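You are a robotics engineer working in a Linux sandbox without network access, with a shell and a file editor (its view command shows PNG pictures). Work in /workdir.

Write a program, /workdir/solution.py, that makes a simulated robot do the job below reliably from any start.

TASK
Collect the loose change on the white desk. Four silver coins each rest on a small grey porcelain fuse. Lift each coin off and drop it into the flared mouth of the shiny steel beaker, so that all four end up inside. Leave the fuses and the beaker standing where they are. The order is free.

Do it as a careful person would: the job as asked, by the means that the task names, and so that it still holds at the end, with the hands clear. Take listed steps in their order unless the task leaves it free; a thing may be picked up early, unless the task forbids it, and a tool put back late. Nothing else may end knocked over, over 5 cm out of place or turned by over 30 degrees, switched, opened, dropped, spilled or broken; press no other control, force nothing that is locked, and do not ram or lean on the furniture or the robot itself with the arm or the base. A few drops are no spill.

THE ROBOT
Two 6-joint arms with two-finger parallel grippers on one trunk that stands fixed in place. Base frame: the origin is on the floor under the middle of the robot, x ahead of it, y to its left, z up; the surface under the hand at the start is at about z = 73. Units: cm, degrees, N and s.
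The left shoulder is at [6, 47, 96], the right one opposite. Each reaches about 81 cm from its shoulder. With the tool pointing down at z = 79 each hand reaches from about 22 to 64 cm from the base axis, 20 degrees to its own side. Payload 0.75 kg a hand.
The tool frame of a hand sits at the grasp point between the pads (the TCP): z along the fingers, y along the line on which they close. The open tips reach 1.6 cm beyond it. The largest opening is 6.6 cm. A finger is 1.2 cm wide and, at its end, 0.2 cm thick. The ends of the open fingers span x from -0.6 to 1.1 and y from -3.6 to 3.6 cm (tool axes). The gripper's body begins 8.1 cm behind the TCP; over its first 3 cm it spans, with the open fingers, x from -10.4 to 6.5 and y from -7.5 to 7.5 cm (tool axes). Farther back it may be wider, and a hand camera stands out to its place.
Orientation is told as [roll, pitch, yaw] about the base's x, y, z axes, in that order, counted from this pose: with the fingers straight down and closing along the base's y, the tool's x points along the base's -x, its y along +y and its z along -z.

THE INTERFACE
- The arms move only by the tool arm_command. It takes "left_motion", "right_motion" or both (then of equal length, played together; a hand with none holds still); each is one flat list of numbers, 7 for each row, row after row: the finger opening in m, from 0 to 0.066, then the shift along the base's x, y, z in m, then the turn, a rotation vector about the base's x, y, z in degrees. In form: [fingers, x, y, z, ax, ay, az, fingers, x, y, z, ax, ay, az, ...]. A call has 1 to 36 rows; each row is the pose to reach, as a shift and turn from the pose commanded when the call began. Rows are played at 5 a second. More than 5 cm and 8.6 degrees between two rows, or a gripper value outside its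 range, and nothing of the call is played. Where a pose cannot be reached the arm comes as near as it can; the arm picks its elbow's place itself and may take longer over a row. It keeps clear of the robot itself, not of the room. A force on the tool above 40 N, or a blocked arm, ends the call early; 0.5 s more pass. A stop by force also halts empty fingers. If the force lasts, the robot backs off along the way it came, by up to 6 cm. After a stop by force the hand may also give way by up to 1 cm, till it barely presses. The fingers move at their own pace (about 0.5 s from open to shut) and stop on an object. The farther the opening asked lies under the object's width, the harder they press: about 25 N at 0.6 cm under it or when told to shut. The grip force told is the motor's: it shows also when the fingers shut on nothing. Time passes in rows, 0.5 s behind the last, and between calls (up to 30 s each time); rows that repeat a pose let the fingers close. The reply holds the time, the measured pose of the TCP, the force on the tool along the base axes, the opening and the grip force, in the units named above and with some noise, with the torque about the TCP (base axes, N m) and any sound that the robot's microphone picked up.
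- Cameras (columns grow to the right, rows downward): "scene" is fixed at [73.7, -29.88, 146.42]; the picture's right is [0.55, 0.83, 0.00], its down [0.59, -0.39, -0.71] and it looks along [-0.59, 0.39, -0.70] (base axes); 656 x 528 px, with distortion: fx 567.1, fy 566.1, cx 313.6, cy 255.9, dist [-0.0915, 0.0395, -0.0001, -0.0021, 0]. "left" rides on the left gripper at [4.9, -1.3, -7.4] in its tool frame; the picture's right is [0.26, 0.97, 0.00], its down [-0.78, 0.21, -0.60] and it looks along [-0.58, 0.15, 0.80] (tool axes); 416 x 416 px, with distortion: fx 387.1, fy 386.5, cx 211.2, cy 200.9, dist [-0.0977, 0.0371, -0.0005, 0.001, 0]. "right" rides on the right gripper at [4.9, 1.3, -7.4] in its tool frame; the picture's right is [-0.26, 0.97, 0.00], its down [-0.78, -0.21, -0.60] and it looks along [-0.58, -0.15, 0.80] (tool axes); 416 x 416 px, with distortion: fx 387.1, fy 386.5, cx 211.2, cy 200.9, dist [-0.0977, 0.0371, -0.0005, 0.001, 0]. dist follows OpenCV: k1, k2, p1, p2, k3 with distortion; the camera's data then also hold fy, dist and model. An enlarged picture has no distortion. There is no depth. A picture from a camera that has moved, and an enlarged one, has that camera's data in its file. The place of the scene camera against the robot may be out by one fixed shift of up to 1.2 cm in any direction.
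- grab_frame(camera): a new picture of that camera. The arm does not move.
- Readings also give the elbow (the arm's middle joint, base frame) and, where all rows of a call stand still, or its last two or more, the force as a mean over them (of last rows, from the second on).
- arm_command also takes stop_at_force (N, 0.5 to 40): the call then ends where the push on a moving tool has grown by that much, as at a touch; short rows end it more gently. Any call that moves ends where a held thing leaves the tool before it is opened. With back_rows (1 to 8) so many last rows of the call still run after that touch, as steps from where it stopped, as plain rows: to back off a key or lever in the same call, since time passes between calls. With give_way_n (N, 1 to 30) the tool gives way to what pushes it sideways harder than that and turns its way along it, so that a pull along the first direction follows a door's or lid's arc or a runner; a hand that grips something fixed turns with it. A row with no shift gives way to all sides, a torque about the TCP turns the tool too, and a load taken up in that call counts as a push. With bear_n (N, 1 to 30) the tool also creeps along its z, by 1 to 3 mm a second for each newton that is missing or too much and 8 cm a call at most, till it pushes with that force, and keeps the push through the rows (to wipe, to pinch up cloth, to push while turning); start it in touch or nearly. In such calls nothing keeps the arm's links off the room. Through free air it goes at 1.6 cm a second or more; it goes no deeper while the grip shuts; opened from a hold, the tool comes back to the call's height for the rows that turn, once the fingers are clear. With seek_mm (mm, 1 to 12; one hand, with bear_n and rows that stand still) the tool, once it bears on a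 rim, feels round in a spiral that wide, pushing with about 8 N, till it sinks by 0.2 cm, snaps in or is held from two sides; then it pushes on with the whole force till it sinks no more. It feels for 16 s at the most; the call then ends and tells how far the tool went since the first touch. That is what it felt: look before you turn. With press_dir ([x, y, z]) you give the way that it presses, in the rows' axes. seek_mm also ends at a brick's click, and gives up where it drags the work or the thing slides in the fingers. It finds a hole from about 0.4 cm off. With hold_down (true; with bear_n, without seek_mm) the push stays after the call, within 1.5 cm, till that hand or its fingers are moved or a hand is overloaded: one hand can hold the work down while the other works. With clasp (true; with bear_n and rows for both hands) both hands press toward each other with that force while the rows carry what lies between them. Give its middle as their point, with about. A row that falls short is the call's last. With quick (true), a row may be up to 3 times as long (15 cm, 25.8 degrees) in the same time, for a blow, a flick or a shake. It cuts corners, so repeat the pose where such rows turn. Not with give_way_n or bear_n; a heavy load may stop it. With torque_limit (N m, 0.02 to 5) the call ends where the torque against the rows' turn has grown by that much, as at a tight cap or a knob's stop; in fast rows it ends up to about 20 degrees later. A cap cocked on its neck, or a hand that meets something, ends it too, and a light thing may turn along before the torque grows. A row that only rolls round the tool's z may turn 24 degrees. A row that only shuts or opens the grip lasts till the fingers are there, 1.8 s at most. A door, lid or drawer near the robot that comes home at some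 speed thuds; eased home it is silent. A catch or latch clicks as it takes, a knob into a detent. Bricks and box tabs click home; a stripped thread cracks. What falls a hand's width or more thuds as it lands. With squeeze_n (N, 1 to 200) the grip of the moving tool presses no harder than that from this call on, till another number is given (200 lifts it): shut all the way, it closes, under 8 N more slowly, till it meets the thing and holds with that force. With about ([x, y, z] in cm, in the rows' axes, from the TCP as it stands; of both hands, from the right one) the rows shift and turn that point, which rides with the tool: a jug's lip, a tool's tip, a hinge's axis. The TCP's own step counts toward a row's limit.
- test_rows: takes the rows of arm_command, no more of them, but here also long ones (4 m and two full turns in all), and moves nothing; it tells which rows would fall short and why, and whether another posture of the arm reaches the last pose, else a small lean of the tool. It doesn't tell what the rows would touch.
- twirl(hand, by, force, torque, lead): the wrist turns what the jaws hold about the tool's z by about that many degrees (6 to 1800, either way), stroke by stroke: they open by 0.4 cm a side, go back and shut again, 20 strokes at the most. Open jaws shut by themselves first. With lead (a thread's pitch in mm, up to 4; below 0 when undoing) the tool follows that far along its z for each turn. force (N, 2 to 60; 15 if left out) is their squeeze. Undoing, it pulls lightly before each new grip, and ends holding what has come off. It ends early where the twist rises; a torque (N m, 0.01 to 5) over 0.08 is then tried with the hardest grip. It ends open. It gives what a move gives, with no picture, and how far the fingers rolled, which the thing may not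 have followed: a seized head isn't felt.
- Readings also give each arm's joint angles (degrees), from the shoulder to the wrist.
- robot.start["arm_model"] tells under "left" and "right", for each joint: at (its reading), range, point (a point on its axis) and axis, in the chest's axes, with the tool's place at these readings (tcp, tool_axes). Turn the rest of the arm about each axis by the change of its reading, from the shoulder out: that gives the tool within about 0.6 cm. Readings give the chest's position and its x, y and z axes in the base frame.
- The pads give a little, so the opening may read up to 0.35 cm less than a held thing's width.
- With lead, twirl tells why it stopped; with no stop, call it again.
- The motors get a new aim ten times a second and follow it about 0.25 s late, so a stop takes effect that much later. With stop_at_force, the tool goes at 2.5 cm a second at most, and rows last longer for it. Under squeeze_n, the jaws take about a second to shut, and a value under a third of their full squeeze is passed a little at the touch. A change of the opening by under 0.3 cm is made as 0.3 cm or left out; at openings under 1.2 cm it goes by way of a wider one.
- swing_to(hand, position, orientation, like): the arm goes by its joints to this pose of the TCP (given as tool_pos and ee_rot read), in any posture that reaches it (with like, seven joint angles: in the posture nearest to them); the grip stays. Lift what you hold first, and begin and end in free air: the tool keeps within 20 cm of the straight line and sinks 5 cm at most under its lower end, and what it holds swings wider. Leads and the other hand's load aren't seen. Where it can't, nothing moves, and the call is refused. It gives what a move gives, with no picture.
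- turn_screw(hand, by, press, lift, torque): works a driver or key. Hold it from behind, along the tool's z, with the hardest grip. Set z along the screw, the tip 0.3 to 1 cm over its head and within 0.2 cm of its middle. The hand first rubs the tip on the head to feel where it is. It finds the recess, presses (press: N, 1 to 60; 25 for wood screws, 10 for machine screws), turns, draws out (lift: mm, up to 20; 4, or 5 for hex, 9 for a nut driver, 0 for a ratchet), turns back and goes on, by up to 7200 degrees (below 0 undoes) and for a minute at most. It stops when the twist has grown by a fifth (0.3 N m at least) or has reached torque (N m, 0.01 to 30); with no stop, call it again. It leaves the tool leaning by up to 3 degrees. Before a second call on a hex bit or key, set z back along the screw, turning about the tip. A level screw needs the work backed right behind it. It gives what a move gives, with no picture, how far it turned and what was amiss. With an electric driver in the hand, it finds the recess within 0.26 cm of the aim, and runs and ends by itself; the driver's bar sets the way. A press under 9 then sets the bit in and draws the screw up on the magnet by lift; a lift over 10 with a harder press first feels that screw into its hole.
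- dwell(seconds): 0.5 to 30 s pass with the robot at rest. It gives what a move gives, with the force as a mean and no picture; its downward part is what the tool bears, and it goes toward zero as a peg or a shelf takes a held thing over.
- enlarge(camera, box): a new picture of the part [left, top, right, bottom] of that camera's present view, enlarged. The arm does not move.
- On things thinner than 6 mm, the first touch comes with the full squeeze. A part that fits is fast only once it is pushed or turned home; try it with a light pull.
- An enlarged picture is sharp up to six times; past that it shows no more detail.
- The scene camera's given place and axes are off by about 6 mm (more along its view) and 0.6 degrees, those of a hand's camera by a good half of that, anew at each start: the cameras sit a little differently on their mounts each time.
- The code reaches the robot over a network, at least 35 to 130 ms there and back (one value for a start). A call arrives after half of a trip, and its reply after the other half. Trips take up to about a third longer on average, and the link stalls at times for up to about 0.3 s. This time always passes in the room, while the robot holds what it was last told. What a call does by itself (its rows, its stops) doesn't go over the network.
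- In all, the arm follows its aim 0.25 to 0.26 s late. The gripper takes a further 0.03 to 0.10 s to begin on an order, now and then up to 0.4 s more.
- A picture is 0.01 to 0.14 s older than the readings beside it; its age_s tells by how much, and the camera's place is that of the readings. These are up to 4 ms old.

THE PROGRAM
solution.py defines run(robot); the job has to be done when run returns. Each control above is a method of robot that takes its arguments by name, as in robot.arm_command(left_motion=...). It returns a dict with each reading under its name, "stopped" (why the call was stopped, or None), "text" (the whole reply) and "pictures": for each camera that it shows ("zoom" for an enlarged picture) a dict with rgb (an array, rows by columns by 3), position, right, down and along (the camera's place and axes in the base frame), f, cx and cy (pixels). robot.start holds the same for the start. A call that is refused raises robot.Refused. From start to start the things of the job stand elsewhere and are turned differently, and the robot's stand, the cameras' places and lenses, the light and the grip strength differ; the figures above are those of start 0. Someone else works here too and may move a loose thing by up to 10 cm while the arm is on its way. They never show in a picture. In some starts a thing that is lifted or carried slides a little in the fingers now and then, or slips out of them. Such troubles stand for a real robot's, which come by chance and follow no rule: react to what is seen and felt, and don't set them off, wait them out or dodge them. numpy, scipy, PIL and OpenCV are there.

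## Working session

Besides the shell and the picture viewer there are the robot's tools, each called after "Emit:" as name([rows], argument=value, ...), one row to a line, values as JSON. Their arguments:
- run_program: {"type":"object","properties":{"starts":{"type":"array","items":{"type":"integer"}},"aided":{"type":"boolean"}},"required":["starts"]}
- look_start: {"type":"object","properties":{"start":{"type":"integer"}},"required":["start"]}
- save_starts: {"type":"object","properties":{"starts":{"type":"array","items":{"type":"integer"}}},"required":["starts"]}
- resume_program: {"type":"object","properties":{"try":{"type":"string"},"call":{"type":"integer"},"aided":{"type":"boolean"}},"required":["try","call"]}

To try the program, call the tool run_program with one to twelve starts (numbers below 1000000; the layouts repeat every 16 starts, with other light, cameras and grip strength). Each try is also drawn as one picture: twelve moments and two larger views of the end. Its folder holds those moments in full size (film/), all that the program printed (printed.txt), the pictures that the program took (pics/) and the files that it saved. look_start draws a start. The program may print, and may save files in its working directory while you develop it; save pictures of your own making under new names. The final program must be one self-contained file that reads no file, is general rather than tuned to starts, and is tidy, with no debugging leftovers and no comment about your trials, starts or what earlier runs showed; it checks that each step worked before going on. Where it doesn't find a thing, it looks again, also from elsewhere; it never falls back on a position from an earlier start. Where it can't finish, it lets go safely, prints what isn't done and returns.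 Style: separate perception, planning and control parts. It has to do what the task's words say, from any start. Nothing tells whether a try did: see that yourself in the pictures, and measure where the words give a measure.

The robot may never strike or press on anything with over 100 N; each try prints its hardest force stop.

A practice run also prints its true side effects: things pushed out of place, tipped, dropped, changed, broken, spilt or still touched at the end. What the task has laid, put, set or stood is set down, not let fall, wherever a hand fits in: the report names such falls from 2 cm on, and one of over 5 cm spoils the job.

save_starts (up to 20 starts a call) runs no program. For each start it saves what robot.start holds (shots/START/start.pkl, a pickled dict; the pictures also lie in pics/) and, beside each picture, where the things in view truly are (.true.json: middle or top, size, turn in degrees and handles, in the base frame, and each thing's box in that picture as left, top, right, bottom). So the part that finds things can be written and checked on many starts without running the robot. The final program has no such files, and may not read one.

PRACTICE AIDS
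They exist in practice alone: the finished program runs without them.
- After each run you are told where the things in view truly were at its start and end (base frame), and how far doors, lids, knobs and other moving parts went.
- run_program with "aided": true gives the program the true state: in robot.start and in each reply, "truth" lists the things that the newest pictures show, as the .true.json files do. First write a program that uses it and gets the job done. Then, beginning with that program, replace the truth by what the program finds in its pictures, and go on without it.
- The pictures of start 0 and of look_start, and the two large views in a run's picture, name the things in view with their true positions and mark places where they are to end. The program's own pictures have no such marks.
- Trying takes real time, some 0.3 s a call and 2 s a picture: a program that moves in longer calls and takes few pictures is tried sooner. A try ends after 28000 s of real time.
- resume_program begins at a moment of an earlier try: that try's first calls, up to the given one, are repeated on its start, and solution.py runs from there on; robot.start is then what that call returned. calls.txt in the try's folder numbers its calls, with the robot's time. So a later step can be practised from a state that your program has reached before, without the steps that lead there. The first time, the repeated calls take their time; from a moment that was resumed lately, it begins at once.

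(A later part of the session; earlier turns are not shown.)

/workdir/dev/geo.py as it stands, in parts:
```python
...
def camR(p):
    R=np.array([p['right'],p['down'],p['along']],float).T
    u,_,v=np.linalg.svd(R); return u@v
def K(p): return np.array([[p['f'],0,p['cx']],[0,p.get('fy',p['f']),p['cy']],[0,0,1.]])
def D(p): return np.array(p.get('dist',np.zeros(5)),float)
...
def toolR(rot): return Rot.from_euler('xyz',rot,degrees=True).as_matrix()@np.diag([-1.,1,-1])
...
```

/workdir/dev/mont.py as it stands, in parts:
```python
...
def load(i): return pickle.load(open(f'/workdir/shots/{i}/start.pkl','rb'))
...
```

Emit:
run_program(starts=[0,1,7], aided=true)

```text
start 0: the program ran to its end; ended at 68 s after 68 calls; force stops 0; side effects: none; picture: runs/004_start0/film.png
truly, at the start (base frame, cm): coin middle [39.0, -18.0, 77.4], turned -90.0 degrees; steel beaker middle [32.4, 3.7, 78.5], turned -88.0 degrees; coin middle [33.0, -10.0, 77.4], turned -90.0 degrees; coin middle [33.0, 14.0, 77.4], turned -90.0 degrees; coin middle [39.0, 22.0, 77.4], turned -90.0 degrees; porcelain fuse middle [33.0, -10.0, 75.1], turned -90.0 degrees; porcelain fuse middle [39.0, -18.0, 75.1], turned -90.0 degrees; porcelain fuse middle [33.0, 14.0, 75.1], turned -90.0 degrees; porcelain fuse middle [39.0, 22.0, 75.1], turned -90.0 degrees; keyboard right key middle [49.2, -7.6, 74.3], slid to -0.0 (shut 0.0, open 0.3); computer mouse middle [49.0, -24.0, 74.9], turned -10.0 degrees; keyboard left key middle [49.1, -3.8, 74.3], slid to -0.0 (shut 0.0, open 0.3); keyboard down key middle [51.3, -7.6, 74.3], slid to -0.0 (shut 0.0, open 0.3); keyboard up key middle [51.2, -3.7, 74.3], slid to -0.0 (shut 0.0, open 0.3); keyboard ctrl key middle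 [48.4, 17.8, 74.3], slid to -0.0 (shut 0.0, open 0.3); keyboard fn key middle [48.5, 14.9, 74.3], slid to -0.0 (shut 0.0, open 0.3)
truly, at the end (base frame, cm): coin middle [39.0, -18.0, 77.4], turned -90.0 degrees; steel beaker middle [32.4, 3.7, 78.5], turned -88.0 degrees; coin middle [33.0, -10.0, 77.4], turned -90.0 degrees; coin middle [33.0, 14.0, 77.4], turned -90.0 degrees; coin middle [39.0, 22.0, 77.4], turned -90.0 degrees; porcelain fuse middle [39.0, -18.0, 75.1], turned -90.0 degrees; porcelain fuse middle [33.0, -10.0, 75.1], turned -90.0 degrees; porcelain fuse middle [39.0, 22.0, 75.1], turned -90.0 degrees; computer mouse middle [49.0, -24.0, 74.9], turned -10.0 degrees; porcelain fuse middle [33.0, 14.0, 75.1], turned -90.0 degrees; lid middle [63.0, -33.5, 83.3], turned -90.0 degrees; keyboard right key middle [49.2, -7.6, 74.3], slid to -0.0 (shut 0.0, open 0.3); keyboard ctrl key middle [48.4, 17.8, 74.3], slid to -0.0 (shut 0.0, open 0.3); highlighter middle [55.0, -31.5, 73.9], turned -85.0 degrees; keyboard fn key middle [48.5, 14.9, 74.3], slid to -0.0 (shut 0.0, open 0.3); keyboard down key middle [51.3, -7.6, 74.3], slid to -0.0 (shut 0.0, open 0.3)
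truly, parts that move: keyboard right key slides from 0 (shut) to 3 (open) mm: -0 at the start, -0 to -0 on the way, -0 at the end; keyboard left key slides from 0 (shut) to 3 (open) mm: -0 at the start, -0 to -0 on the way, -0 at the end; keyboard down key slides from 0 (shut) to 3 (open) mm: -0 at the start, -0 to -0 on the way, -0 at the end; keyboard up key slides from 0 (shut) to 3 (open) mm: -0 at the start, -0 to -0 on the way, -0 at the end; keyboard ctrl key slides from 0 (shut) to 3 (open) mm: -0 at the start, -0 to -0 on the way, -0 at the end; keyboard fn key slides from 0 (shut) to 3 (open) mm: -0 at the start, -0 to -0 on the way, -0 at the end; enter key slides from 0 (shut) to 3 (open) mm: -0 at the start, -0 to -0 on the way, -0 at the end; keyboard del key slides from 0 (shut) to 3 (open) mm: -0 at the start, -0 to -0 on the way, -0 at the end
r 0 [-0.16 -0.02  0.02] [ 0.15  0.13 -0.01] [ 0.72  1.54 -0.99 -1.51 -0.15  1.46] 
r 1 [-0.2  -0.08 -0.15] [-0.28  0.02 -0.01] [ 0.53  1.56 -1.4  -1.26  0.48  1.12] 
r 2 [-0.23 -0.22 -0.23] [-0.24  0.58 -0.31] [ 0.2   1.46 -1.77 -1.05  0.35  1.04] 
r 0 [-0.11 -0.11 -0.06] [0.18 0.24 0.12] [ 0.65  1.12 -0.7  -1.5  -0.21  1.72] 
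r 1 [-0.04 -0.21 -0.08] [-0.12 -0.16  0.02] [ 0.67  1.33 -1.49 -1.25  0.48  1.63] 
r 2 [-0.2  -0.09 -0.13] [-0.36  0.02  0.02] [ 0.45  1.32 -1.78 -0.85  0.48  0.95] 
l 0 [-0.17 -0.02  0.01] [-0.4  -0.2  -0.05] [ 0.58  1.48 -1.06 -1.07  0.27  1.39] 
l 1 [-0.15  0.23 -0.17] [-0.16  0.12  0.35] [ 0.4   1.64 -1.78 -1.34  0.86  1.45] 
l 2 [-0.15  0.08 -0.27] [0.7  0.6  0.05] [ 0.52  1.1  -1.48 -1.08  0.2   1.1 ] 
l 0 [-0.04  0.08  0.01] [-0.05  0.22  0.21] [ 0.25  1.08 -0.45 -1.1  -0.25  1.15] 
l 1 [-0.13  0.03 -0.19] [ 0.14 -0.01  0.21] [ 0.27  0.96 -1.06 -0.97  0.01  0.7 ] 
l 2 [-0.02 -0.07  0.17] [-0.17 -0.27 -0.29] [ 0.13 -0.96 -1.17 -0.84  0.18  0.78]

start 1: the program ran to its end; ended at 69 s after 68 calls; force stops 0; side effects: none; picture: runs/004_start1/film.png
truly, at the start (base frame, cm): coin middle [44.0, -23.0, 77.4], turned -90.0 degrees; steel beaker middle [31.2, -5.2, 78.5], turned -54.0 degrees; coin middle [38.0, -15.0, 77.4], turned -90.0 degrees; coin middle [38.0, 9.0, 77.4], turned -90.0 degrees; coin middle [44.0, 17.0, 77.4], turned -90.0 degrees; porcelain fuse middle [38.0, 9.0, 75.1], turned -90.0 degrees; porcelain fuse middle [44.0, 17.0, 75.1], turned -90.0 degrees; keyboard fn key middle [53.5, 9.9, 74.3], slid to -0.0 (shut 0.0, open 0.3); keyboard ctrl key middle [53.4, 12.8, 74.3], slid to -0.0 (shut 0.0, open 0.3); keyboard alt key middle [53.6, 7.0, 74.3], slid to -0.0 (shut 0.0, open 0.3); porcelain fuse middle [38.0, -15.0, 75.1], turned -90.0 degrees; keyboard shift key middle [55.5, 11.9, 74.3], slid to -0.0 (shut 0.0, open 0.3); keyboard y key middle [55.6, 8.5, 74.3], slid to -0.0 (shut 0.0, open 0.3); keyboard x key middle [55.7, 6.6, 74.3], slid to -0.0 (shut 0.0, open 0.3); keyboard c key middle [55.7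, 4.7, 74.3], slid to -0.0 (shut 0.0, open 0.3); keyboard space key middle [53.8, -0.6, 74.3], slid to -0.0 (shut 0.0, open 0.3)
truly, at the end (base frame, cm): coin middle [44.0, -23.0, 77.4], turned -90.0 degrees; steel beaker middle [31.2, -5.2, 78.5], turned -54.0 degrees; coin middle [38.0, -15.0, 77.4], turned -90.0 degrees; coin middle [38.0, 9.0, 77.4], turned -90.0 degrees; coin middle [44.0, 17.0, 77.4], turned -90.0 degrees; porcelain fuse middle [44.0, 17.0, 75.1], turned -90.0 degrees; porcelain fuse middle [38.0, 9.0, 75.1], turned -90.0 degrees; keyboard ctrl key middle [53.4, 12.8, 74.3], slid to -0.0 (shut 0.0, open 0.3); keyboard fn key middle [53.5, 9.9, 74.3], slid to -0.0 (shut 0.0, open 0.3); keyboard shift key middle [55.5, 11.9, 74.3], slid to -0.0 (shut 0.0, open 0.3); keyboard alt key middle [53.6, 7.0, 74.3], slid to -0.0 (shut 0.0, open 0.3); keyboard y key middle [55.6, 8.5, 74.3], slid to -0.0 (shut 0.0, open 0.3); keyboard caps key middle [57.6, 12.5, 74.3], slid to -0.0 (shut 0.0, open 0.3); porcelain fuse middle [44.0, -23.0, 75.1], turned -90.0 degrees; porcelain fuse middle [38.0, -15.0, 75.1], turned -90.0 degrees; keyboard x key middle [55.7, 6.6, 74.3], slid to -0.0 (shut 0.0, open 0.3)
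truly, parts that move: keyboard fn key slides from 0 (shut) to 3 (open) mm: -0 at the start, -0 to -0 on the way, -0 at the end; keyboard ctrl key slides from 0 (shut) to 3 (open) mm: -0 at the start, -0 to -0 on the way, -0 at the end; keyboard alt key slides from 0 (shut) to 3 (open) mm: -0 at the start, -0 to -0 on the way, -0 at the end; keyboard shift key slides from 0 (shut) to 3 (open) mm: -0 at the start, -0 to -0 on the way, -0 at the end; keyboard y key slides from 0 (shut) to 3 (open) mm: -0 at the start, -0 to -0 on the way, -0 at the end; keyboard x key slides from 0 (shut) to 3 (open) mm: -0 at the start, -0 to -0 on the way, -0 at the end; keyboard c key slides from 0 (shut) to 3 (open) mm: -0 at the start, -0 to -0 on the way, -0 at the end; keyboard space key slides from 0 (shut) to 3 (open) mm: -0 at the start, -0 to -0 on the way, -0 at the end
r 0 [-0.08  0.1   0.01] [ 0.16 -0.25 -0.08] [ 0.47  1.06 -0.91 -0.65  0.56  0.8 ] 
r 1 [-0.21 -0.17 -0.23] [0.07 0.64 0.02] [ 0.35  0.95 -1.24 -1.14  0.5   1.33] 
r 2 [-0.04 -0.16 -0.07] [-0.04  0.45 -0.08] [ 0.7  -1.11 -1.2  -1.39  0.18  1.63] 
r 0 [-0.14  0.02  0.04] [0.28 0.28 0.2 ] [ 0.5   1.17 -0.85 -1.17  0.23  1.27] 
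r 1 [-0.08 -0.11 -0.08] [-0.07  0.07 -0.2 ] [ 0.52  1.23 -1.41 -1.17  0.37  1.09] 
r 2 [-0.08 -0.11 -0.12] [-0.14  0.14 -0.2 ] [ 0.55  1.2  -1.63 -1.17  0.43  0.92] 
l 0 [-0.13 -0.04  0.08] [-0.28 -0.03 -0.11] [ 0.48  1.26 -0.85 -1.23  0.01  1.29] 
l 1 [-0.21  0.07 -0.18] [0.03 0.36 0.19] [ 0.48  1.25 -1.23 -1.47  0.39  1.21] 
l 2 [-0.12  0.17 -0.23] [ 0.59  0.42 -0.31] [ 0.46  0.94 -1.16 -1.23 -0.06  0.96] 
l 0 [-0.12  0.07  0.03] [-0.14  0.01 -0.3 ] [ 0.44  1.44 -1.11 -1.35  0.23  0.92] 
l 1 [-0.21  0.22 -0.37] [ 0.46  0.38 -0.4 ] [ 0.42  1.24 -1.54 -1.34  0.26  1.3 ] 
l 2 [ 0.06 -0.07  0.16] [0.  0.  0.1] [ 0.42 -1.17 -1.18 -1.34 -0.09  1.2 ]

start 7: the program ran to its end; ended at 76 s after 68 calls; force stops 0; side effects: none; picture: runs/004_start7/film.png
truly, at the start (base frame, cm): coin middle [39.0, -13.0, 77.4], turned -90.0 degrees; steel beaker middle [40.8, 6.7, 78.5], turned 96.0 degrees; coin middle [33.0, -5.0, 77.4], turned -90.0 degrees; coin middle [33.0, 19.0, 77.4], turned -90.0 degrees; coin middle [39.0, 27.0, 77.4], turned -90.0 degrees; porcelain fuse middle [33.0, -5.0, 75.1], turned -90.0 degrees; porcelain fuse middle [39.0, -13.0, 75.1], turned -90.0 degrees; porcelain fuse middle [39.0, 27.0, 75.1], turned -90.0 degrees; porcelain fuse middle [33.0, 19.0, 75.1], turned -90.0 degrees; keyboard ctrl key middle [48.3, 22.8, 74.3], slid to -0.0 (shut 0.0, open 0.3); keyboard fn key middle [48.4, 19.9, 74.3], slid to -0.0 (shut 0.0, open 0.3); keyboard shift key middle [50.5, 21.9, 74.3], slid to -0.0 (shut 0.0, open 0.3); keyboard alt key middle [48.6, 17.0, 74.3], slid to -0.0 (shut 0.0, open 0.3); keyboard y key middle [50.6, 18.6, 74.3], slid to -0.0 (shut 0.0, open 0.3); keyboard caps key middle [52.6, 22.5, 74.3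], slid to -0.0 (shut 0.0, open 0.3); keyboard x key middle [50.7, 16.6, 74.3], slid to -0.0 (shut 0.0, open 0.3)
truly, at the end (base frame, cm): coin middle [39.0, -13.0, 77.4], turned -90.0 degrees; steel beaker middle [40.8, 6.7, 78.5], turned 96.0 degrees; coin middle [33.0, -5.0, 77.4], turned -90.0 degrees; coin middle [33.0, 19.0, 77.4], turned -90.0 degrees; coin middle [39.0, 27.0, 77.4], turned -90.0 degrees; porcelain fuse middle [39.0, 27.0, 75.1], turned -90.0 degrees; porcelain fuse middle [39.0, -13.0, 75.1], turned -90.0 degrees; keyboard ctrl key middle [48.3, 22.8, 74.3], slid to -0.0 (shut 0.0, open 0.3); ballpoint pen middle [51.0, 41.0, 73.5], turned -10.0 degrees; porcelain fuse middle [33.0, -5.0, 75.1], turned -90.0 degrees; computer mouse middle [49.0, -19.0, 74.9], turned -10.0 degrees; porcelain fuse middle [33.0, 19.0, 75.1], turned -90.0 degrees; keyboard shift key middle [50.5, 21.9, 74.3], slid to -0.0 (shut 0.0, open 0.3); keyboard fn key middle [48.4, 19.9, 74.3], slid to -0.0 (shut 0.0, open 0.3); keyboard caps key middle [52.6, 22.5, 74.3], slid to -0.0 (shut 0.0, open 0.3); keyboard tab key middle [54.6, 23.0, 74.3], slid to -0.0 (shut 0.0, open 0.3)
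truly, parts that move: keyboard ctrl key slides from 0 (shut) to 3 (open) mm: -0 at the start, -0 to -0 on the way, -0 at the end; keyboard fn key slides from 0 (shut) to 3 (open) mm: -0 at the start, -0 to -0 on the way, -0 at the end; keyboard shift key slides from 0 (shut) to 3 (open) mm: -0 at the start, -0 to -0 on the way, -0 at the end; keyboard alt key slides from 0 (shut) to 3 (open) mm: -0 at the start, -0 to -0 on the way, -0 at the end; keyboard y key slides from 0 (shut) to 3 (open) mm: -0 at the start, -0 to -0 on the way, -0 at the end; keyboard caps key slides from 0 (shut) to 3 (open) mm: -0 at the start, -0 to -0 on the way, -0 at the end; keyboard x key slides from 0 (shut) to 3 (open) mm: -0 at the start, -0 to -0 on the way, -0 at the end; keyboard right key slides from 0 (shut) to 3 (open) mm: -0 at the start, -0 to -0 on the way, -0 at the end
r 0 [-0.18  0.02 -0.13] [ 0.07 -0.07  0.14] [ 0.19  1.02 -0.62 -0.95  0.17  1.06] 
r 1 [-0.28 -0.27 -0.29] [-0.29  0.85 -0.36] [ 0.35  0.89 -1.04 -1.43  0.05  1.12] 
r 2 [-0.01 -0.2  -0.07] [-0.21  0.21 -0.16] [ 0.55 -1.   -1.2  -1.43 -0.09  1.12] 
r 0 [-0.15 -0.12 -0.01] [ 0.14  0.03 -0.26] [ 0.15  1.28 -1.11 -1.09  0.25  0.83] 
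r 1 [-0.09 -0.24 -0.27] [-0.03  0.14 -0.36] [ 0.26  1.4  -1.92 -1.3   0.84  0.62] 
r 2 [ 0.03 -0.07 -0.03] [-0.42  0.27 -0.06] [ 0.61  1.13 -1.49 -1.3   0.17  0.63] 
l 0 [ 0.12  0.07 -0.15] [ 0.22 -0.02 -0.38] [ 0.48  1.22 -0.33 -0.86 -0.18  1.04] 
l 1 [-0.08 -0.04  0.05] [ 0.1   0.17 -0.08] [ 0.36 -1.07 -0.26 -0.66 -0.49  1.01] 
l 2 [ 0.05 -0.17  0.18] [-0.51 -0.27  0.32] [ 0.23 -0.78 -0.31 -1.07 -0.23  0.95] 
l 0 [ 0.03  0.07 -0.17] [ 0.29  0.28 -0.06] [ 0.33  1.05 -0.53 -0.93  0.13  1.39] 
l 1 [ 0.02 -0.01 -0.1 ] [0.   0.14 0.44] [ 0.57 -1.12 -0.42 -1.07  0.14  1.11] 
l 2 [0.05 0.03 0.07] [-0.   -0.14  0.14] [ 0.6  -1.   -0.46 -0.93  0.15  0.72]
```

```bash
cd /workdir; cat > dev/sheet.py <<'E'
import pickle,numpy as np,cv2,sys
def sheet(ims,cols,out,scale=1.0):
    ims=[cv2.resize(i,None,fx=scale,fy=scale,interpolation=cv2.INTER_AREA) for i in ims]
    H=max(i.shape[0] for i in ims);W=max(i.shape[1] for i in ims)
    ims=[np.pad(i,((0,H-i.shape[0]),(0,W-i.shape[1]),(0,0))) for i in ims]
    while len(ims)%cols: ims.append(np.zeros_like(ims[0]))
    cv2.imwrite(out,np.vstack([np.hstack(ims[i:i+cols]) for i in range(0,len(ims),cols)])[:,:,::-1])
if __name__=='__main__':
    log=pickle.load(open(sys.argv[1]+'/log.pkl','rb'))
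    sheet([e['pic']['rgb'] for e in log if 'pic' in e],7,'dev/a.png',0.55)
E
python3 dev/sheet.py runs/004_start7
```

```text
(no output)
```

View /workdir/dev/a.png

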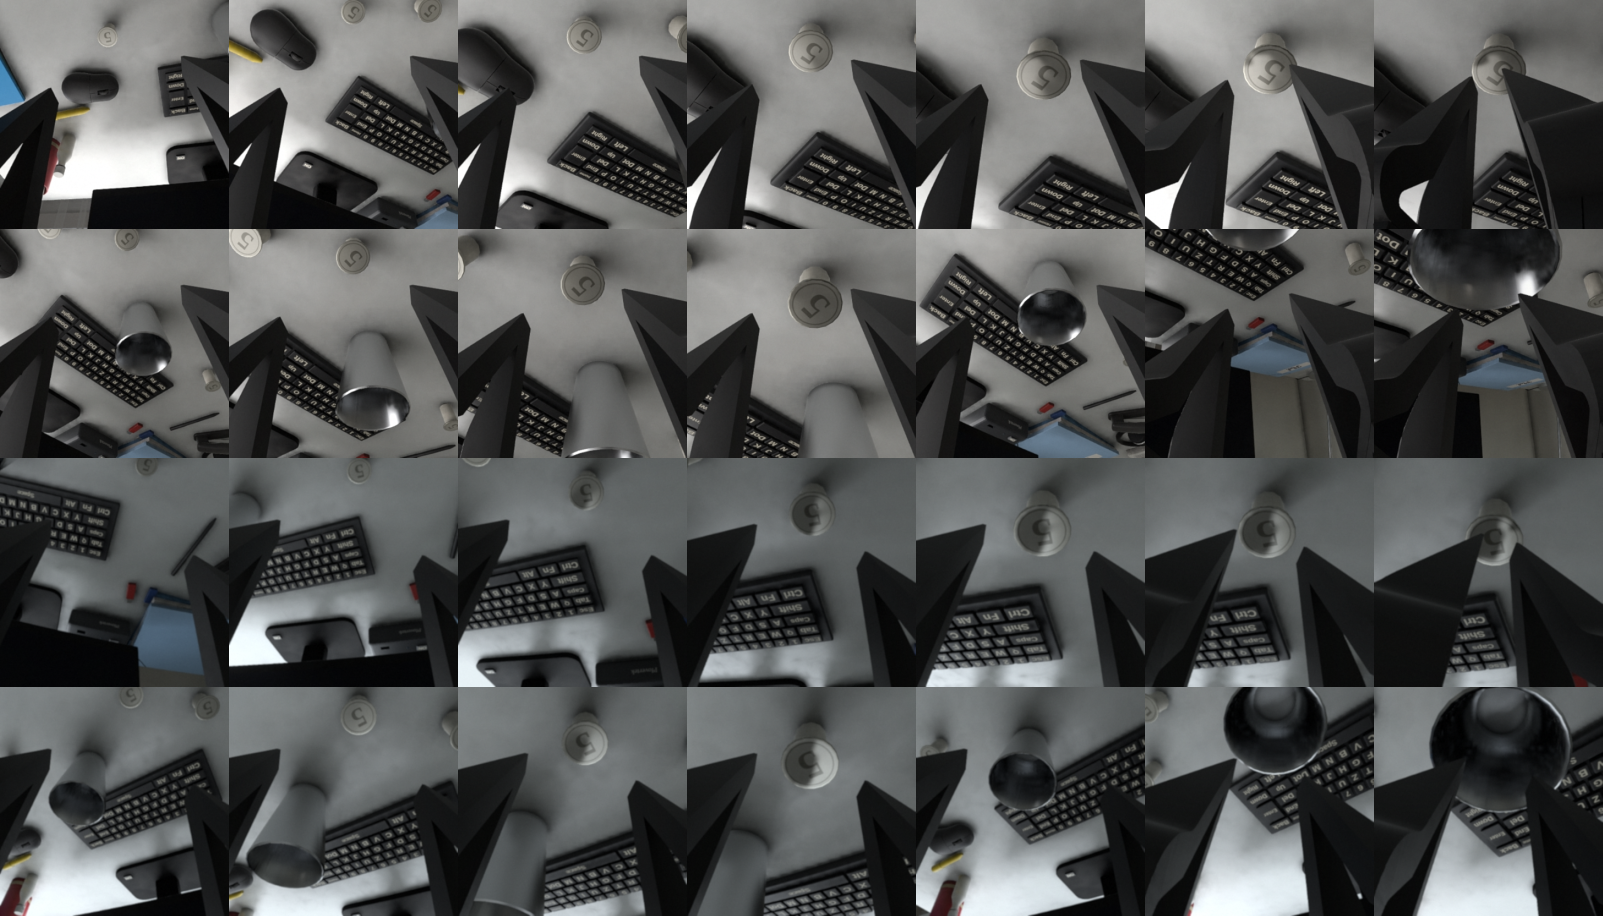

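```bash
cd /workdir; python3 - <<'E'
import sys; sys.path.insert(0,'dev')
from sheet import *
ims=[]
for st in (0,1,7):
    log=pickle.load(open(f'runs/004_start{st}/log.pkl','rb'))
    for e in [e for e in log if e['tag']=='coin' and e['h']==3.5][::2]:
        im=e['pic']['rgb'][40:220,85:335].astype(float); im=255*(im/np.percentile(im,99.5)).clip(0,1)**.8
        ims.append(cv2.resize(im.astype('uint8'),None,fx=2.6,fy=2.6,interpolation=cv2.INTER_CUBIC))
sheet(ims,2,'dev/a.png')
E
```

```text
(no output)
```

View /workdir/dev/a.png

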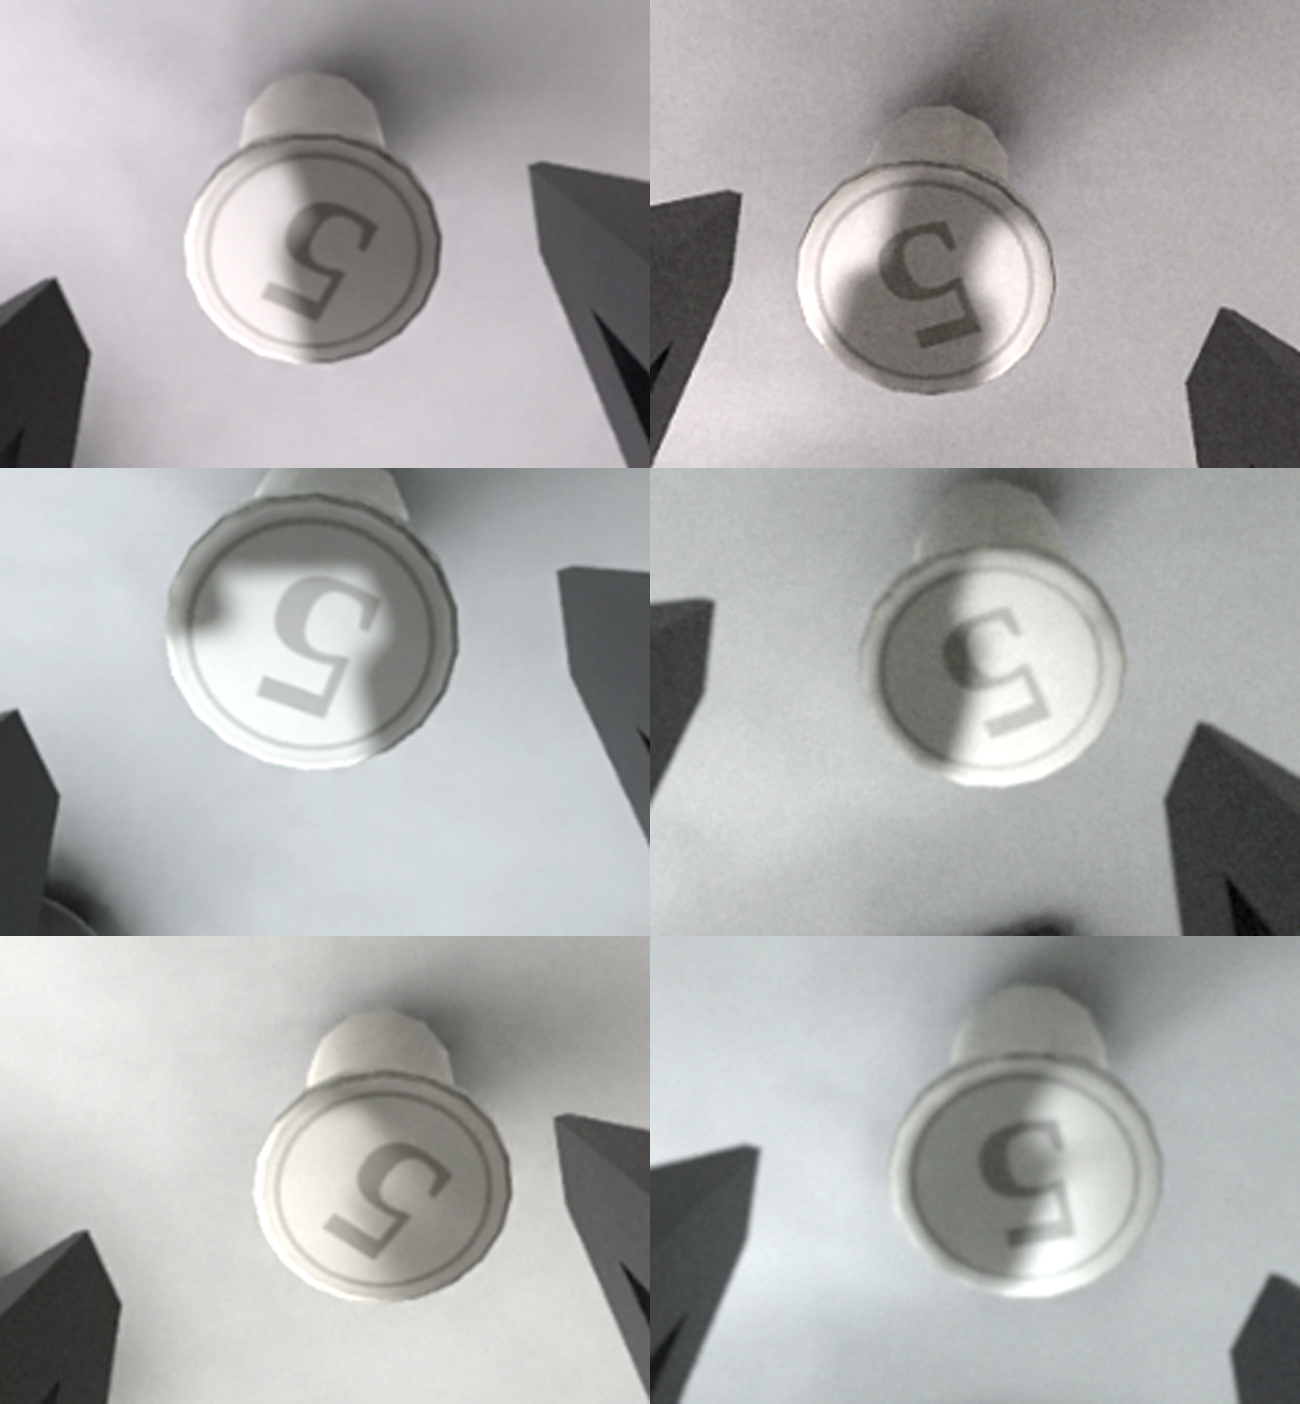

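```bash
cd /workdir; cat > dev/fing.py <<'E'
import sys; sys.path.insert(0,'/workdir/dev')
from geo import *
from sheet import sheet
from scipy.optimize import least_squares
from scipy.ndimage import map_coordinates,gaussian_filter
np.set_printoptions(precision=3,suppress=True,linewidth=200)
def segs(g,P):
    xa,k1,k2,k3,e,t=P; out=[]
    for s in(-1,1):
        y=s*(g/2+e); A=np.array([xa,y,1.6]);B=np.array([-.6,y,1.6]);A2=A+[0,s*t,0]
        inside=np.array([0,y+s*.5,0.])
        out+=[(A,B,.15,.85,8),(B,B+3*np.array([-k1,0,-1]),.08,1,12),(A2,A2+1.6*np.array([k2,s*k3,-1]),.1,1,12),(A,A2,.4,.6,1)]
    return out
def model(g,P):
    X=[];T=[];sg=[]
    for i,(a,b,u0,u1,n) in enumerate(segs(g,P)):
        for u in np.linspace(u0,u1,n): X.append(a+u*(b-a));T.append(b-a);sg.append((1 if i%4<2 else -1)*(1 if i<4 else -1))
    return np.array(X),np.array(T),np.array(sg)
def pj(p,Rc,c,X): return cv2.projectPoints(((X-c)@Rc).reshape(-1,1,3),np.zeros(3),np.zeros(3),K(p),D(p))[0].reshape(-1,2)
groups=[]
for st in(0,1,7):
    log=pickle.load(open(f'/workdir/runs/004_start{st}/log.pkl','rb'))
    for h in('right','left'):
        es=[e for e in log if 'pic' in e and e['hand']==h and e['tag']!='beaker']
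        e=es[0];groups.append(dict(name=(st,h),Rc=e['R'].T@camR(e['pic']),c=e['R'].T@(e['pic']['position']-e['pos']),v=[(e['pic'],e['gap'],gaussian_filter(e['pic']['rgb'].mean(2),.7)) for e in es]))
P=np.array([.6,0,.15,.3,0,.2])
def norms(p,Rc,c,g,P):
    X,T,sg=model(g,P);u=pj(p,Rc,c,X);t=pj(p,Rc,c,X+.01*T)-u;t/=np.linalg.norm(t,axis=1)[:,None]
    return u,np.c_[t[:,1],-t[:,0]]*sg[:,None]
for G in groups:
    best=[]
    p,g,L=[v for v in G['v'] if abs(v[1]-5)<.2][1]; L=gaussian_filter(L,1.5)
    for dz in np.arange(-2,2,.15):
      u0,n=norms(p,G['Rc'],G['c']+G['Rc'][:,2]*dz,g,P)
      sh=np.mgrid[-40:41:2,-40:41:2].reshape(2,-1).T
      u=u0[None]+sh[:,None]
      f=lambda q:map_coordinates(L,[q[...,1],q[...,0]],order=1,mode='nearest')
      sc=np.clip(f(u+3*n)-f(u-3*n),-30,30).mean(1);i=sc.argmax();best.append((sc[i],dz,*sh[i]))
    b=max(best);G['c0']=G['c'].copy();G['c']=G['c']+G['Rc']@[-b[2]/387*(9.5-b[1]),-b[3]/387*(9.5-b[1]),b[1]];print(G['name'],b)
x=np.r_[P,np.concatenate([np.r_[G['c'],0,0,0] for G in groups])]
for W in(12,8,5,3,3):
    obs=[]
    for k,G in enumerate(groups):
        y=x[6+6*k:12+6*k];Rc=Rot.from_rotvec(y[3:]).as_matrix()@G['Rc']
        for p,g,L in G['v']:
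            u,n=norms(p,Rc,y[:3],g,x[:6]);s=np.arange(-W,W+.1,.25);q=u[:,None]+s[None,:,None]*n[:,None]
            f=map_coordinates(L,[q[...,1],q[...,0]],order=1,mode='nearest');d=f[:,4:]-f[:,:-4];i=d.argmax(1);ok=(d.max(1)>8)&(i>0)&(i<d.shape[1]-1)
            obs.append((k,p,g,u+s[i+2][:,None]*n,n,ok))
    def res(x):
        r=[]
        for k,p,g,q,n,ok in obs:
            y=x[6+6*k:12+6*k];Rc=Rot.from_rotvec(y[3:]).as_matrix()@groups[k]['Rc']
            r.append((((pj(p,Rc,y[:3],model(g,x[:6])[0])-q)*n).sum(1))[ok])
        r.append(x[6:].reshape(-1,6)[:,3:].ravel()/np.radians(.35)*.5)
        return np.concatenate(r)
    o=least_squares(res,x,loss='soft_l1',f_scale=.5,max_nfev=8);x=o.x;print(W,np.median(np.abs(o.fun)),x[:6])
ims=[]
for k,G in enumerate(groups):
    y=x[6+6*k:12+6*k];Rc=Rot.from_rotvec(y[3:]).as_matrix()@G['Rc'];print(G['name'],y[:3],(y[:3]-G['c0'])@Rc,np.degrees(y[3:]))
    p,g,L=G['v'][4];im=cv2.resize(p['rgb'],None,fx=1.3,fy=1.3);u,n=norms(p,Rc,y[:3],g,x[:6])
    for a,b in zip(u,n): cv2.line(im,tuple(((a+.5)*1.3).astype(int)),tuple(((a+4*b+.5)*1.3).astype(int)),(255,0,0))
    ims.append(im[:380])
sheet(ims,3,'/workdir/dev/a.png')
E
time python3 dev/fing.py
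```

```text
(0, 'right') (np.float64(28.163596410185665), np.float64(-0.8000000000000007), np.int64(-16), np.int64(-14))
(0, 'left') (np.float64(29.80749275943362), np.float64(-0.350000000000001), np.int64(4), np.int64(-4))
(1, 'right') (np.float64(23.685725672107846), np.float64(0.8499999999999983), np.int64(-10), np.int64(-20))
(1, 'left') (np.float64(28.000489423615974), np.float64(-0.050000000000001155), np.int64(-10), np.int64(-20))
(7, 'right') (np.float64(28.066264217402953), np.float64(-0.8000000000000007), np.int64(0), np.int64(-6))
(7, 'left') (np.float64(29.23453902179336), np.float64(0.3999999999999986), np.int64(10), np.int64(12))
12 1.2460576749881547 [0.603 0.019 0.182 0.316 0.029 0.203]
8 0.6606597209362511 [0.557 0.079 0.224 0.336 0.056 0.165]
5 0.45375867947927295 [0.468 0.126 0.239 0.344 0.064 0.124]
3 0.26285330625661646 [0.426 0.14  0.253 0.301 0.048 0.129]
3 0.2792708314572325 [0.421 0.137 0.264 0.278 0.047 0.129]
(0, 'right') [ 4.824  1.214 -7.946] [ 0.086  0.369 -0.542] [-1.673 -0.652 -1.236]
(0, 'left') [ 4.957 -0.996 -7.738] [ 0.137  0.273 -0.275] [1.465 0.149 0.792]
(1, 'right') [ 4.016  1.074 -6.916] [-0.051  0.366  0.817] [-1.735 -1.616 -0.53 ]
(1, 'left') [ 4.639 -0.713 -7.904] [ 0.48   0.584 -0.25 ] [ 1.339 -0.792  0.57 ]
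(7, 'right') [ 5.012  1.054 -8.015] [-0.264  0.264 -0.674] [-1.655 -0.099 -0.629]
(7, 'left') [ 4.741 -1.303 -6.968] [-0.016 -0.096  0.497] [1.624 0.151 0.409]
real	0m24.023s
user	0m25.406s
sys	0m0.585s
```

View /workdir/dev/a.png

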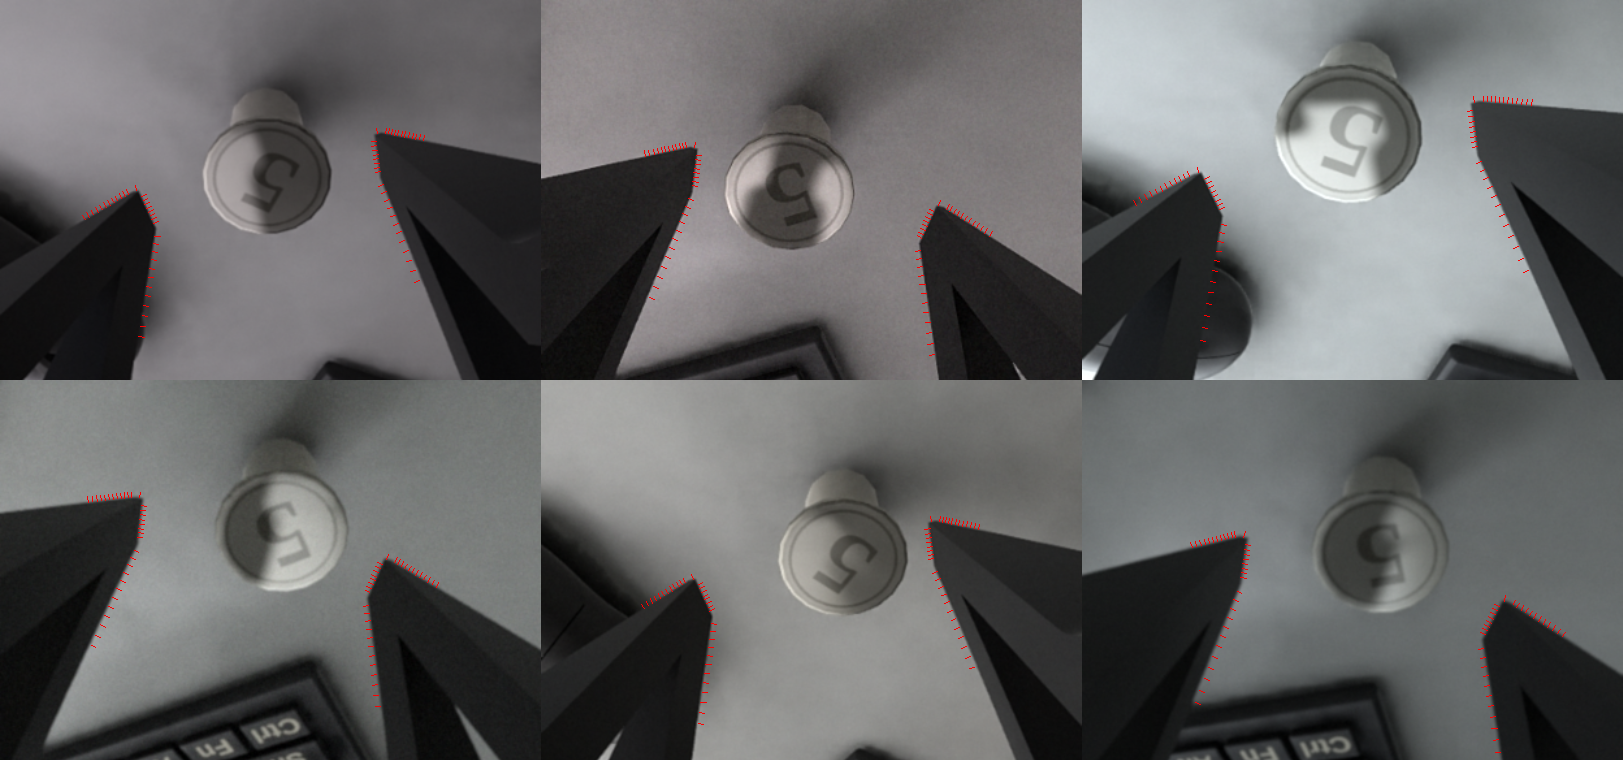

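```bash
cd /workdir; cat > dev/fing.py <<'E'
import sys; sys.path.insert(0,'/workdir/dev')
from geo import *
from sheet import sheet
from scipy.optimize import least_squares
from scipy.ndimage import map_coordinates,gaussian_filter
from scipy.sparse import lil_matrix
np.set_printoptions(precision=3,suppress=True,linewidth=200)
NP=13
def segs(g,P):
    out=[]
    for s in(-1,1):
        M=np.array([1,s,1]);o=np.array([0,g/2,0])
        A=(P[0:3]+o)*M;B=(P[3:6]+o)*M;A2=(P[6:9]+o)*M
        out+=[(A,B,.15,.85,8),(B,B+3*np.r_[P[9:11],-1]*M,.08,1,12),(A2,A2+2.5*np.r_[P[11:13],-1]*M,.08,1,12),(A,A2,.5,.6,1)]
    return out
def model(g,P):
    X=[];T=[];sg=[]
    for i,(a,b,u0,u1,n) in enumerate(segs(g,P)):
        X.append(a+np.linspace(u0,u1,n)[:,None]*(b-a));T+=[b-a]*n;sg+=[(1 if i%4<2 else -1)*(1 if i<4 else -1)]*n
    return np.vstack(X),np.array(T),np.array(sg)
def pj(p,Rc,c,X):
    Y=(X-c)@Rc;x=Y[:,:2]/Y[:,2:];r=(x*x).sum(1)[:,None];k1,k2,p1,p2,_=p['dist'];xy=x[:,:1]*x[:,1:]
    x=x*(1+k1*r+k2*r*r)+2*xy*[p1,p2]+(r+2*x*x)*[p2,p1]
    return x*[p['f'],p['fy']]+[p['cx'],p['cy']]
groups=[]
lin=lambda p:gaussian_filter(p['rgb'].mean(2),.7)
for st in(0,1,7):
    log=pickle.load(open(f'/workdir/runs/004_start{st}/log.pkl','rb'))
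    for h in('right','left'):
        es=[e for e in log if 'pic' in e and e['hand']==h and e['tag']!='beaker']
        e=es[0];groups.append(dict(name=(st,h),Rc=e['R'].T@camR(e['pic']),c=e['R'].T@(e['pic']['position']-e['pos']),v=[(e['pic'],e['gap'],lin(e['pic'])) for e in es]))
for st in range(16):
    if st in(0,1,7):continue
    s=pickle.load(open(f'/workdir/shots/{st}/start.pkl','rb'))
    for h in('right','left'):
        p=s['pictures'][h];R=toolR(s[h+'_ee_rot'])
        groups.append(dict(name=(st,h),Rc=R.T@camR(p),c=R.T@(p['position']-s[h+'_tool_pos']),v=[(p,6.6,lin(p))]))
P0=np.array([.45,.04,1.6,-.6,.04,1.6,.45,.17,1.6,-.137,0,.26,.29]);P=P0
def norms(p,Rc,c,g,P):
    X,T,sg=model(g,P);u=pj(p,Rc,c,X);t=pj(p,Rc,c,X+.01*T)-u;t/=np.linalg.norm(t,axis=1)[:,None]
    return u,np.c_[t[:,1],-t[:,0]]*sg[:,None]
for G in groups:
    best=[]
    p,g,L=G['v'][min(4,len(G['v'])-1)]; L=gaussian_filter(L,1.5)
    for dz in np.arange(-2,2,.1):
      u0,n=norms(p,G['Rc'],G['c']+G['Rc'][:,2]*dz,g,P)
      sh=np.mgrid[-40:41:2,-40:41:2].reshape(2,-1).T
      u=u0[None]+sh[:,None]
      f=lambda q:map_coordinates(L,[q[...,1],q[...,0]],order=1,mode='nearest')
      sc=np.clip(f(u+3*n)-f(u-3*n),-30,30).mean(1);i=sc.argmax();best.append((sc[i],dz,*sh[i]))
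    b=max(best);G['c0']=G['c'].copy();G['c']=G['c']+G['Rc']@[-b[2]/387*(9.5-b[1]),-b[3]/387*(9.5-b[1]),b[1]]
x=np.r_[P,np.concatenate([np.r_[G['c'],0,0,0] for G in groups])]
for W in(8,5,3,3):
    obs=[]
    for k,G in enumerate(groups):
        y=x[NP+6*k:NP+6+6*k];Rc=Rot.from_rotvec(y[3:]).as_matrix()@G['Rc']
        for p,g,L in G['v']:
            u,n=norms(p,Rc,y[:3],g,x[:NP]);s=np.arange(-W,W+.1,.25);q=u[:,None]+s[None,:,None]*n[:,None]
            f=map_coordinates(L,[q[...,1],q[...,0]],order=1,mode='nearest');d=gaussian_filter(f[:,4:]-f[:,:-4],(0,2),mode='nearest');i=d.argmax(1);ok=(d.max(1)>8)&(i>0)&(i<d.shape[1]-1)
            obs.append((k,p,g,u+s[i+2][:,None]*n,n,ok))
    def res(x):
        r=[];Y=x[NP:].reshape(-1,6);Rs=Rot.from_rotvec(Y[:,3:]).as_matrix();M={}
        for k,p,g,q,n,ok in obs:
            if g not in M:M[g]=model(g,x[:NP])[0]
            r.append((((pj(p,Rs[k]@groups[k]['Rc'],Y[k,:3],M[g])-q)*n).sum(1))[ok])
        for k,G in enumerate(groups): r.append(np.r_[(Y[k,:3]-G['c0'])@G['Rc']/[.25,.25,.5],Y[k,3:]/np.radians(.35)]*.5)
        r.append((x[:NP]-P0)/.3*.5)
        return np.concatenate(r)
    S=np.zeros((len(res(x)),len(x)),bool);i=0
    for k,*_,ok in obs: S[i:i+ok.sum(),:NP]=1;S[i:i+ok.sum(),NP+6*k:NP+6*k+6]=1;i+=ok.sum()
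    for k in range(len(groups)): S[i:i+6,NP+6*k:NP+6*k+6]=1;i+=6
    S[i:,:NP]=1
    o=least_squares(res,x,loss='soft_l1',f_scale=.5,max_nfev=40,jac_sparsity=S,x_scale='jac');x=o.x;print(W,np.median(np.abs(o.fun)),x[:NP])
out=[]
for k,G in enumerate(groups):
    y=x[NP+6*k:NP+6+6*k];Rc=Rot.from_rotvec(y[3:]).as_matrix()@G['Rc'];out.append(np.r_[(y[:3]-G['c0'])@Rc,np.degrees(y[3:]@Rc)])
    if k<6:print(G['name'],y[:3],out[-1])
out=np.array(out);print(out[0::2].mean(0),out[1::2].mean(0),out.std(0),np.abs(out).max(0))
E
time python3 dev/fing.py
```

```text
8 0.11406314115935584 [ 0.611  0.006  1.742 -0.299 -0.011  1.71   0.57   0.075  2.099 -0.315  0.079  0.219  0.396]
5 0.10448939085648239 [ 0.75   0.006  1.666 -0.195 -0.01   1.634  0.694  0.07   1.982 -0.359  0.099  0.212  0.416]
3 0.05507327472069068 [ 0.74   0.004  1.643 -0.176 -0.01   1.617  0.724  0.075  1.933 -0.361  0.1    0.209  0.422]
3 0.03329740800551438 [ 0.768  0.005  1.641 -0.172 -0.011  1.612  0.729  0.074  1.928 -0.362  0.1    0.207  0.423]
(0, 'right') [ 5.038  1.588 -7.716] [ 0.373 -0.008 -0.54  -0.23   0.178 -0.493]
(0, 'left') [ 5.246 -1.338 -7.495] [-0.111 -0.164 -0.292  0.124  0.184  0.197]
(1, 'right') [ 4.157  1.373 -6.756] [ 0.223  0.107  0.814 -0.458  0.084  0.165]
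(1, 'left') [ 4.855 -0.988 -7.735] [ 0.281  0.254 -0.272 -0.202 -0.037 -0.015]
(7, 'right') [ 5.281  1.433 -7.765] [ 0.01  -0.169 -0.678 -0.03  -0.242  0.029]
(7, 'left') [ 5.027 -1.639 -6.711] [-0.282 -0.545  0.485  0.098  0.398 -0.164]
[-0.089  0.013  0.188 -0.079  0.092 -0.426] [-0.103  0.038 -0.041 -0.041  0.302  0.075] [0.272 0.256 0.54  0.178 0.586 0.485] [0.748 0.551 1.254 0.52  3.103 1.25 ]
real	0m34.396s
user	0m32.858s
sys	0m1.680s
```

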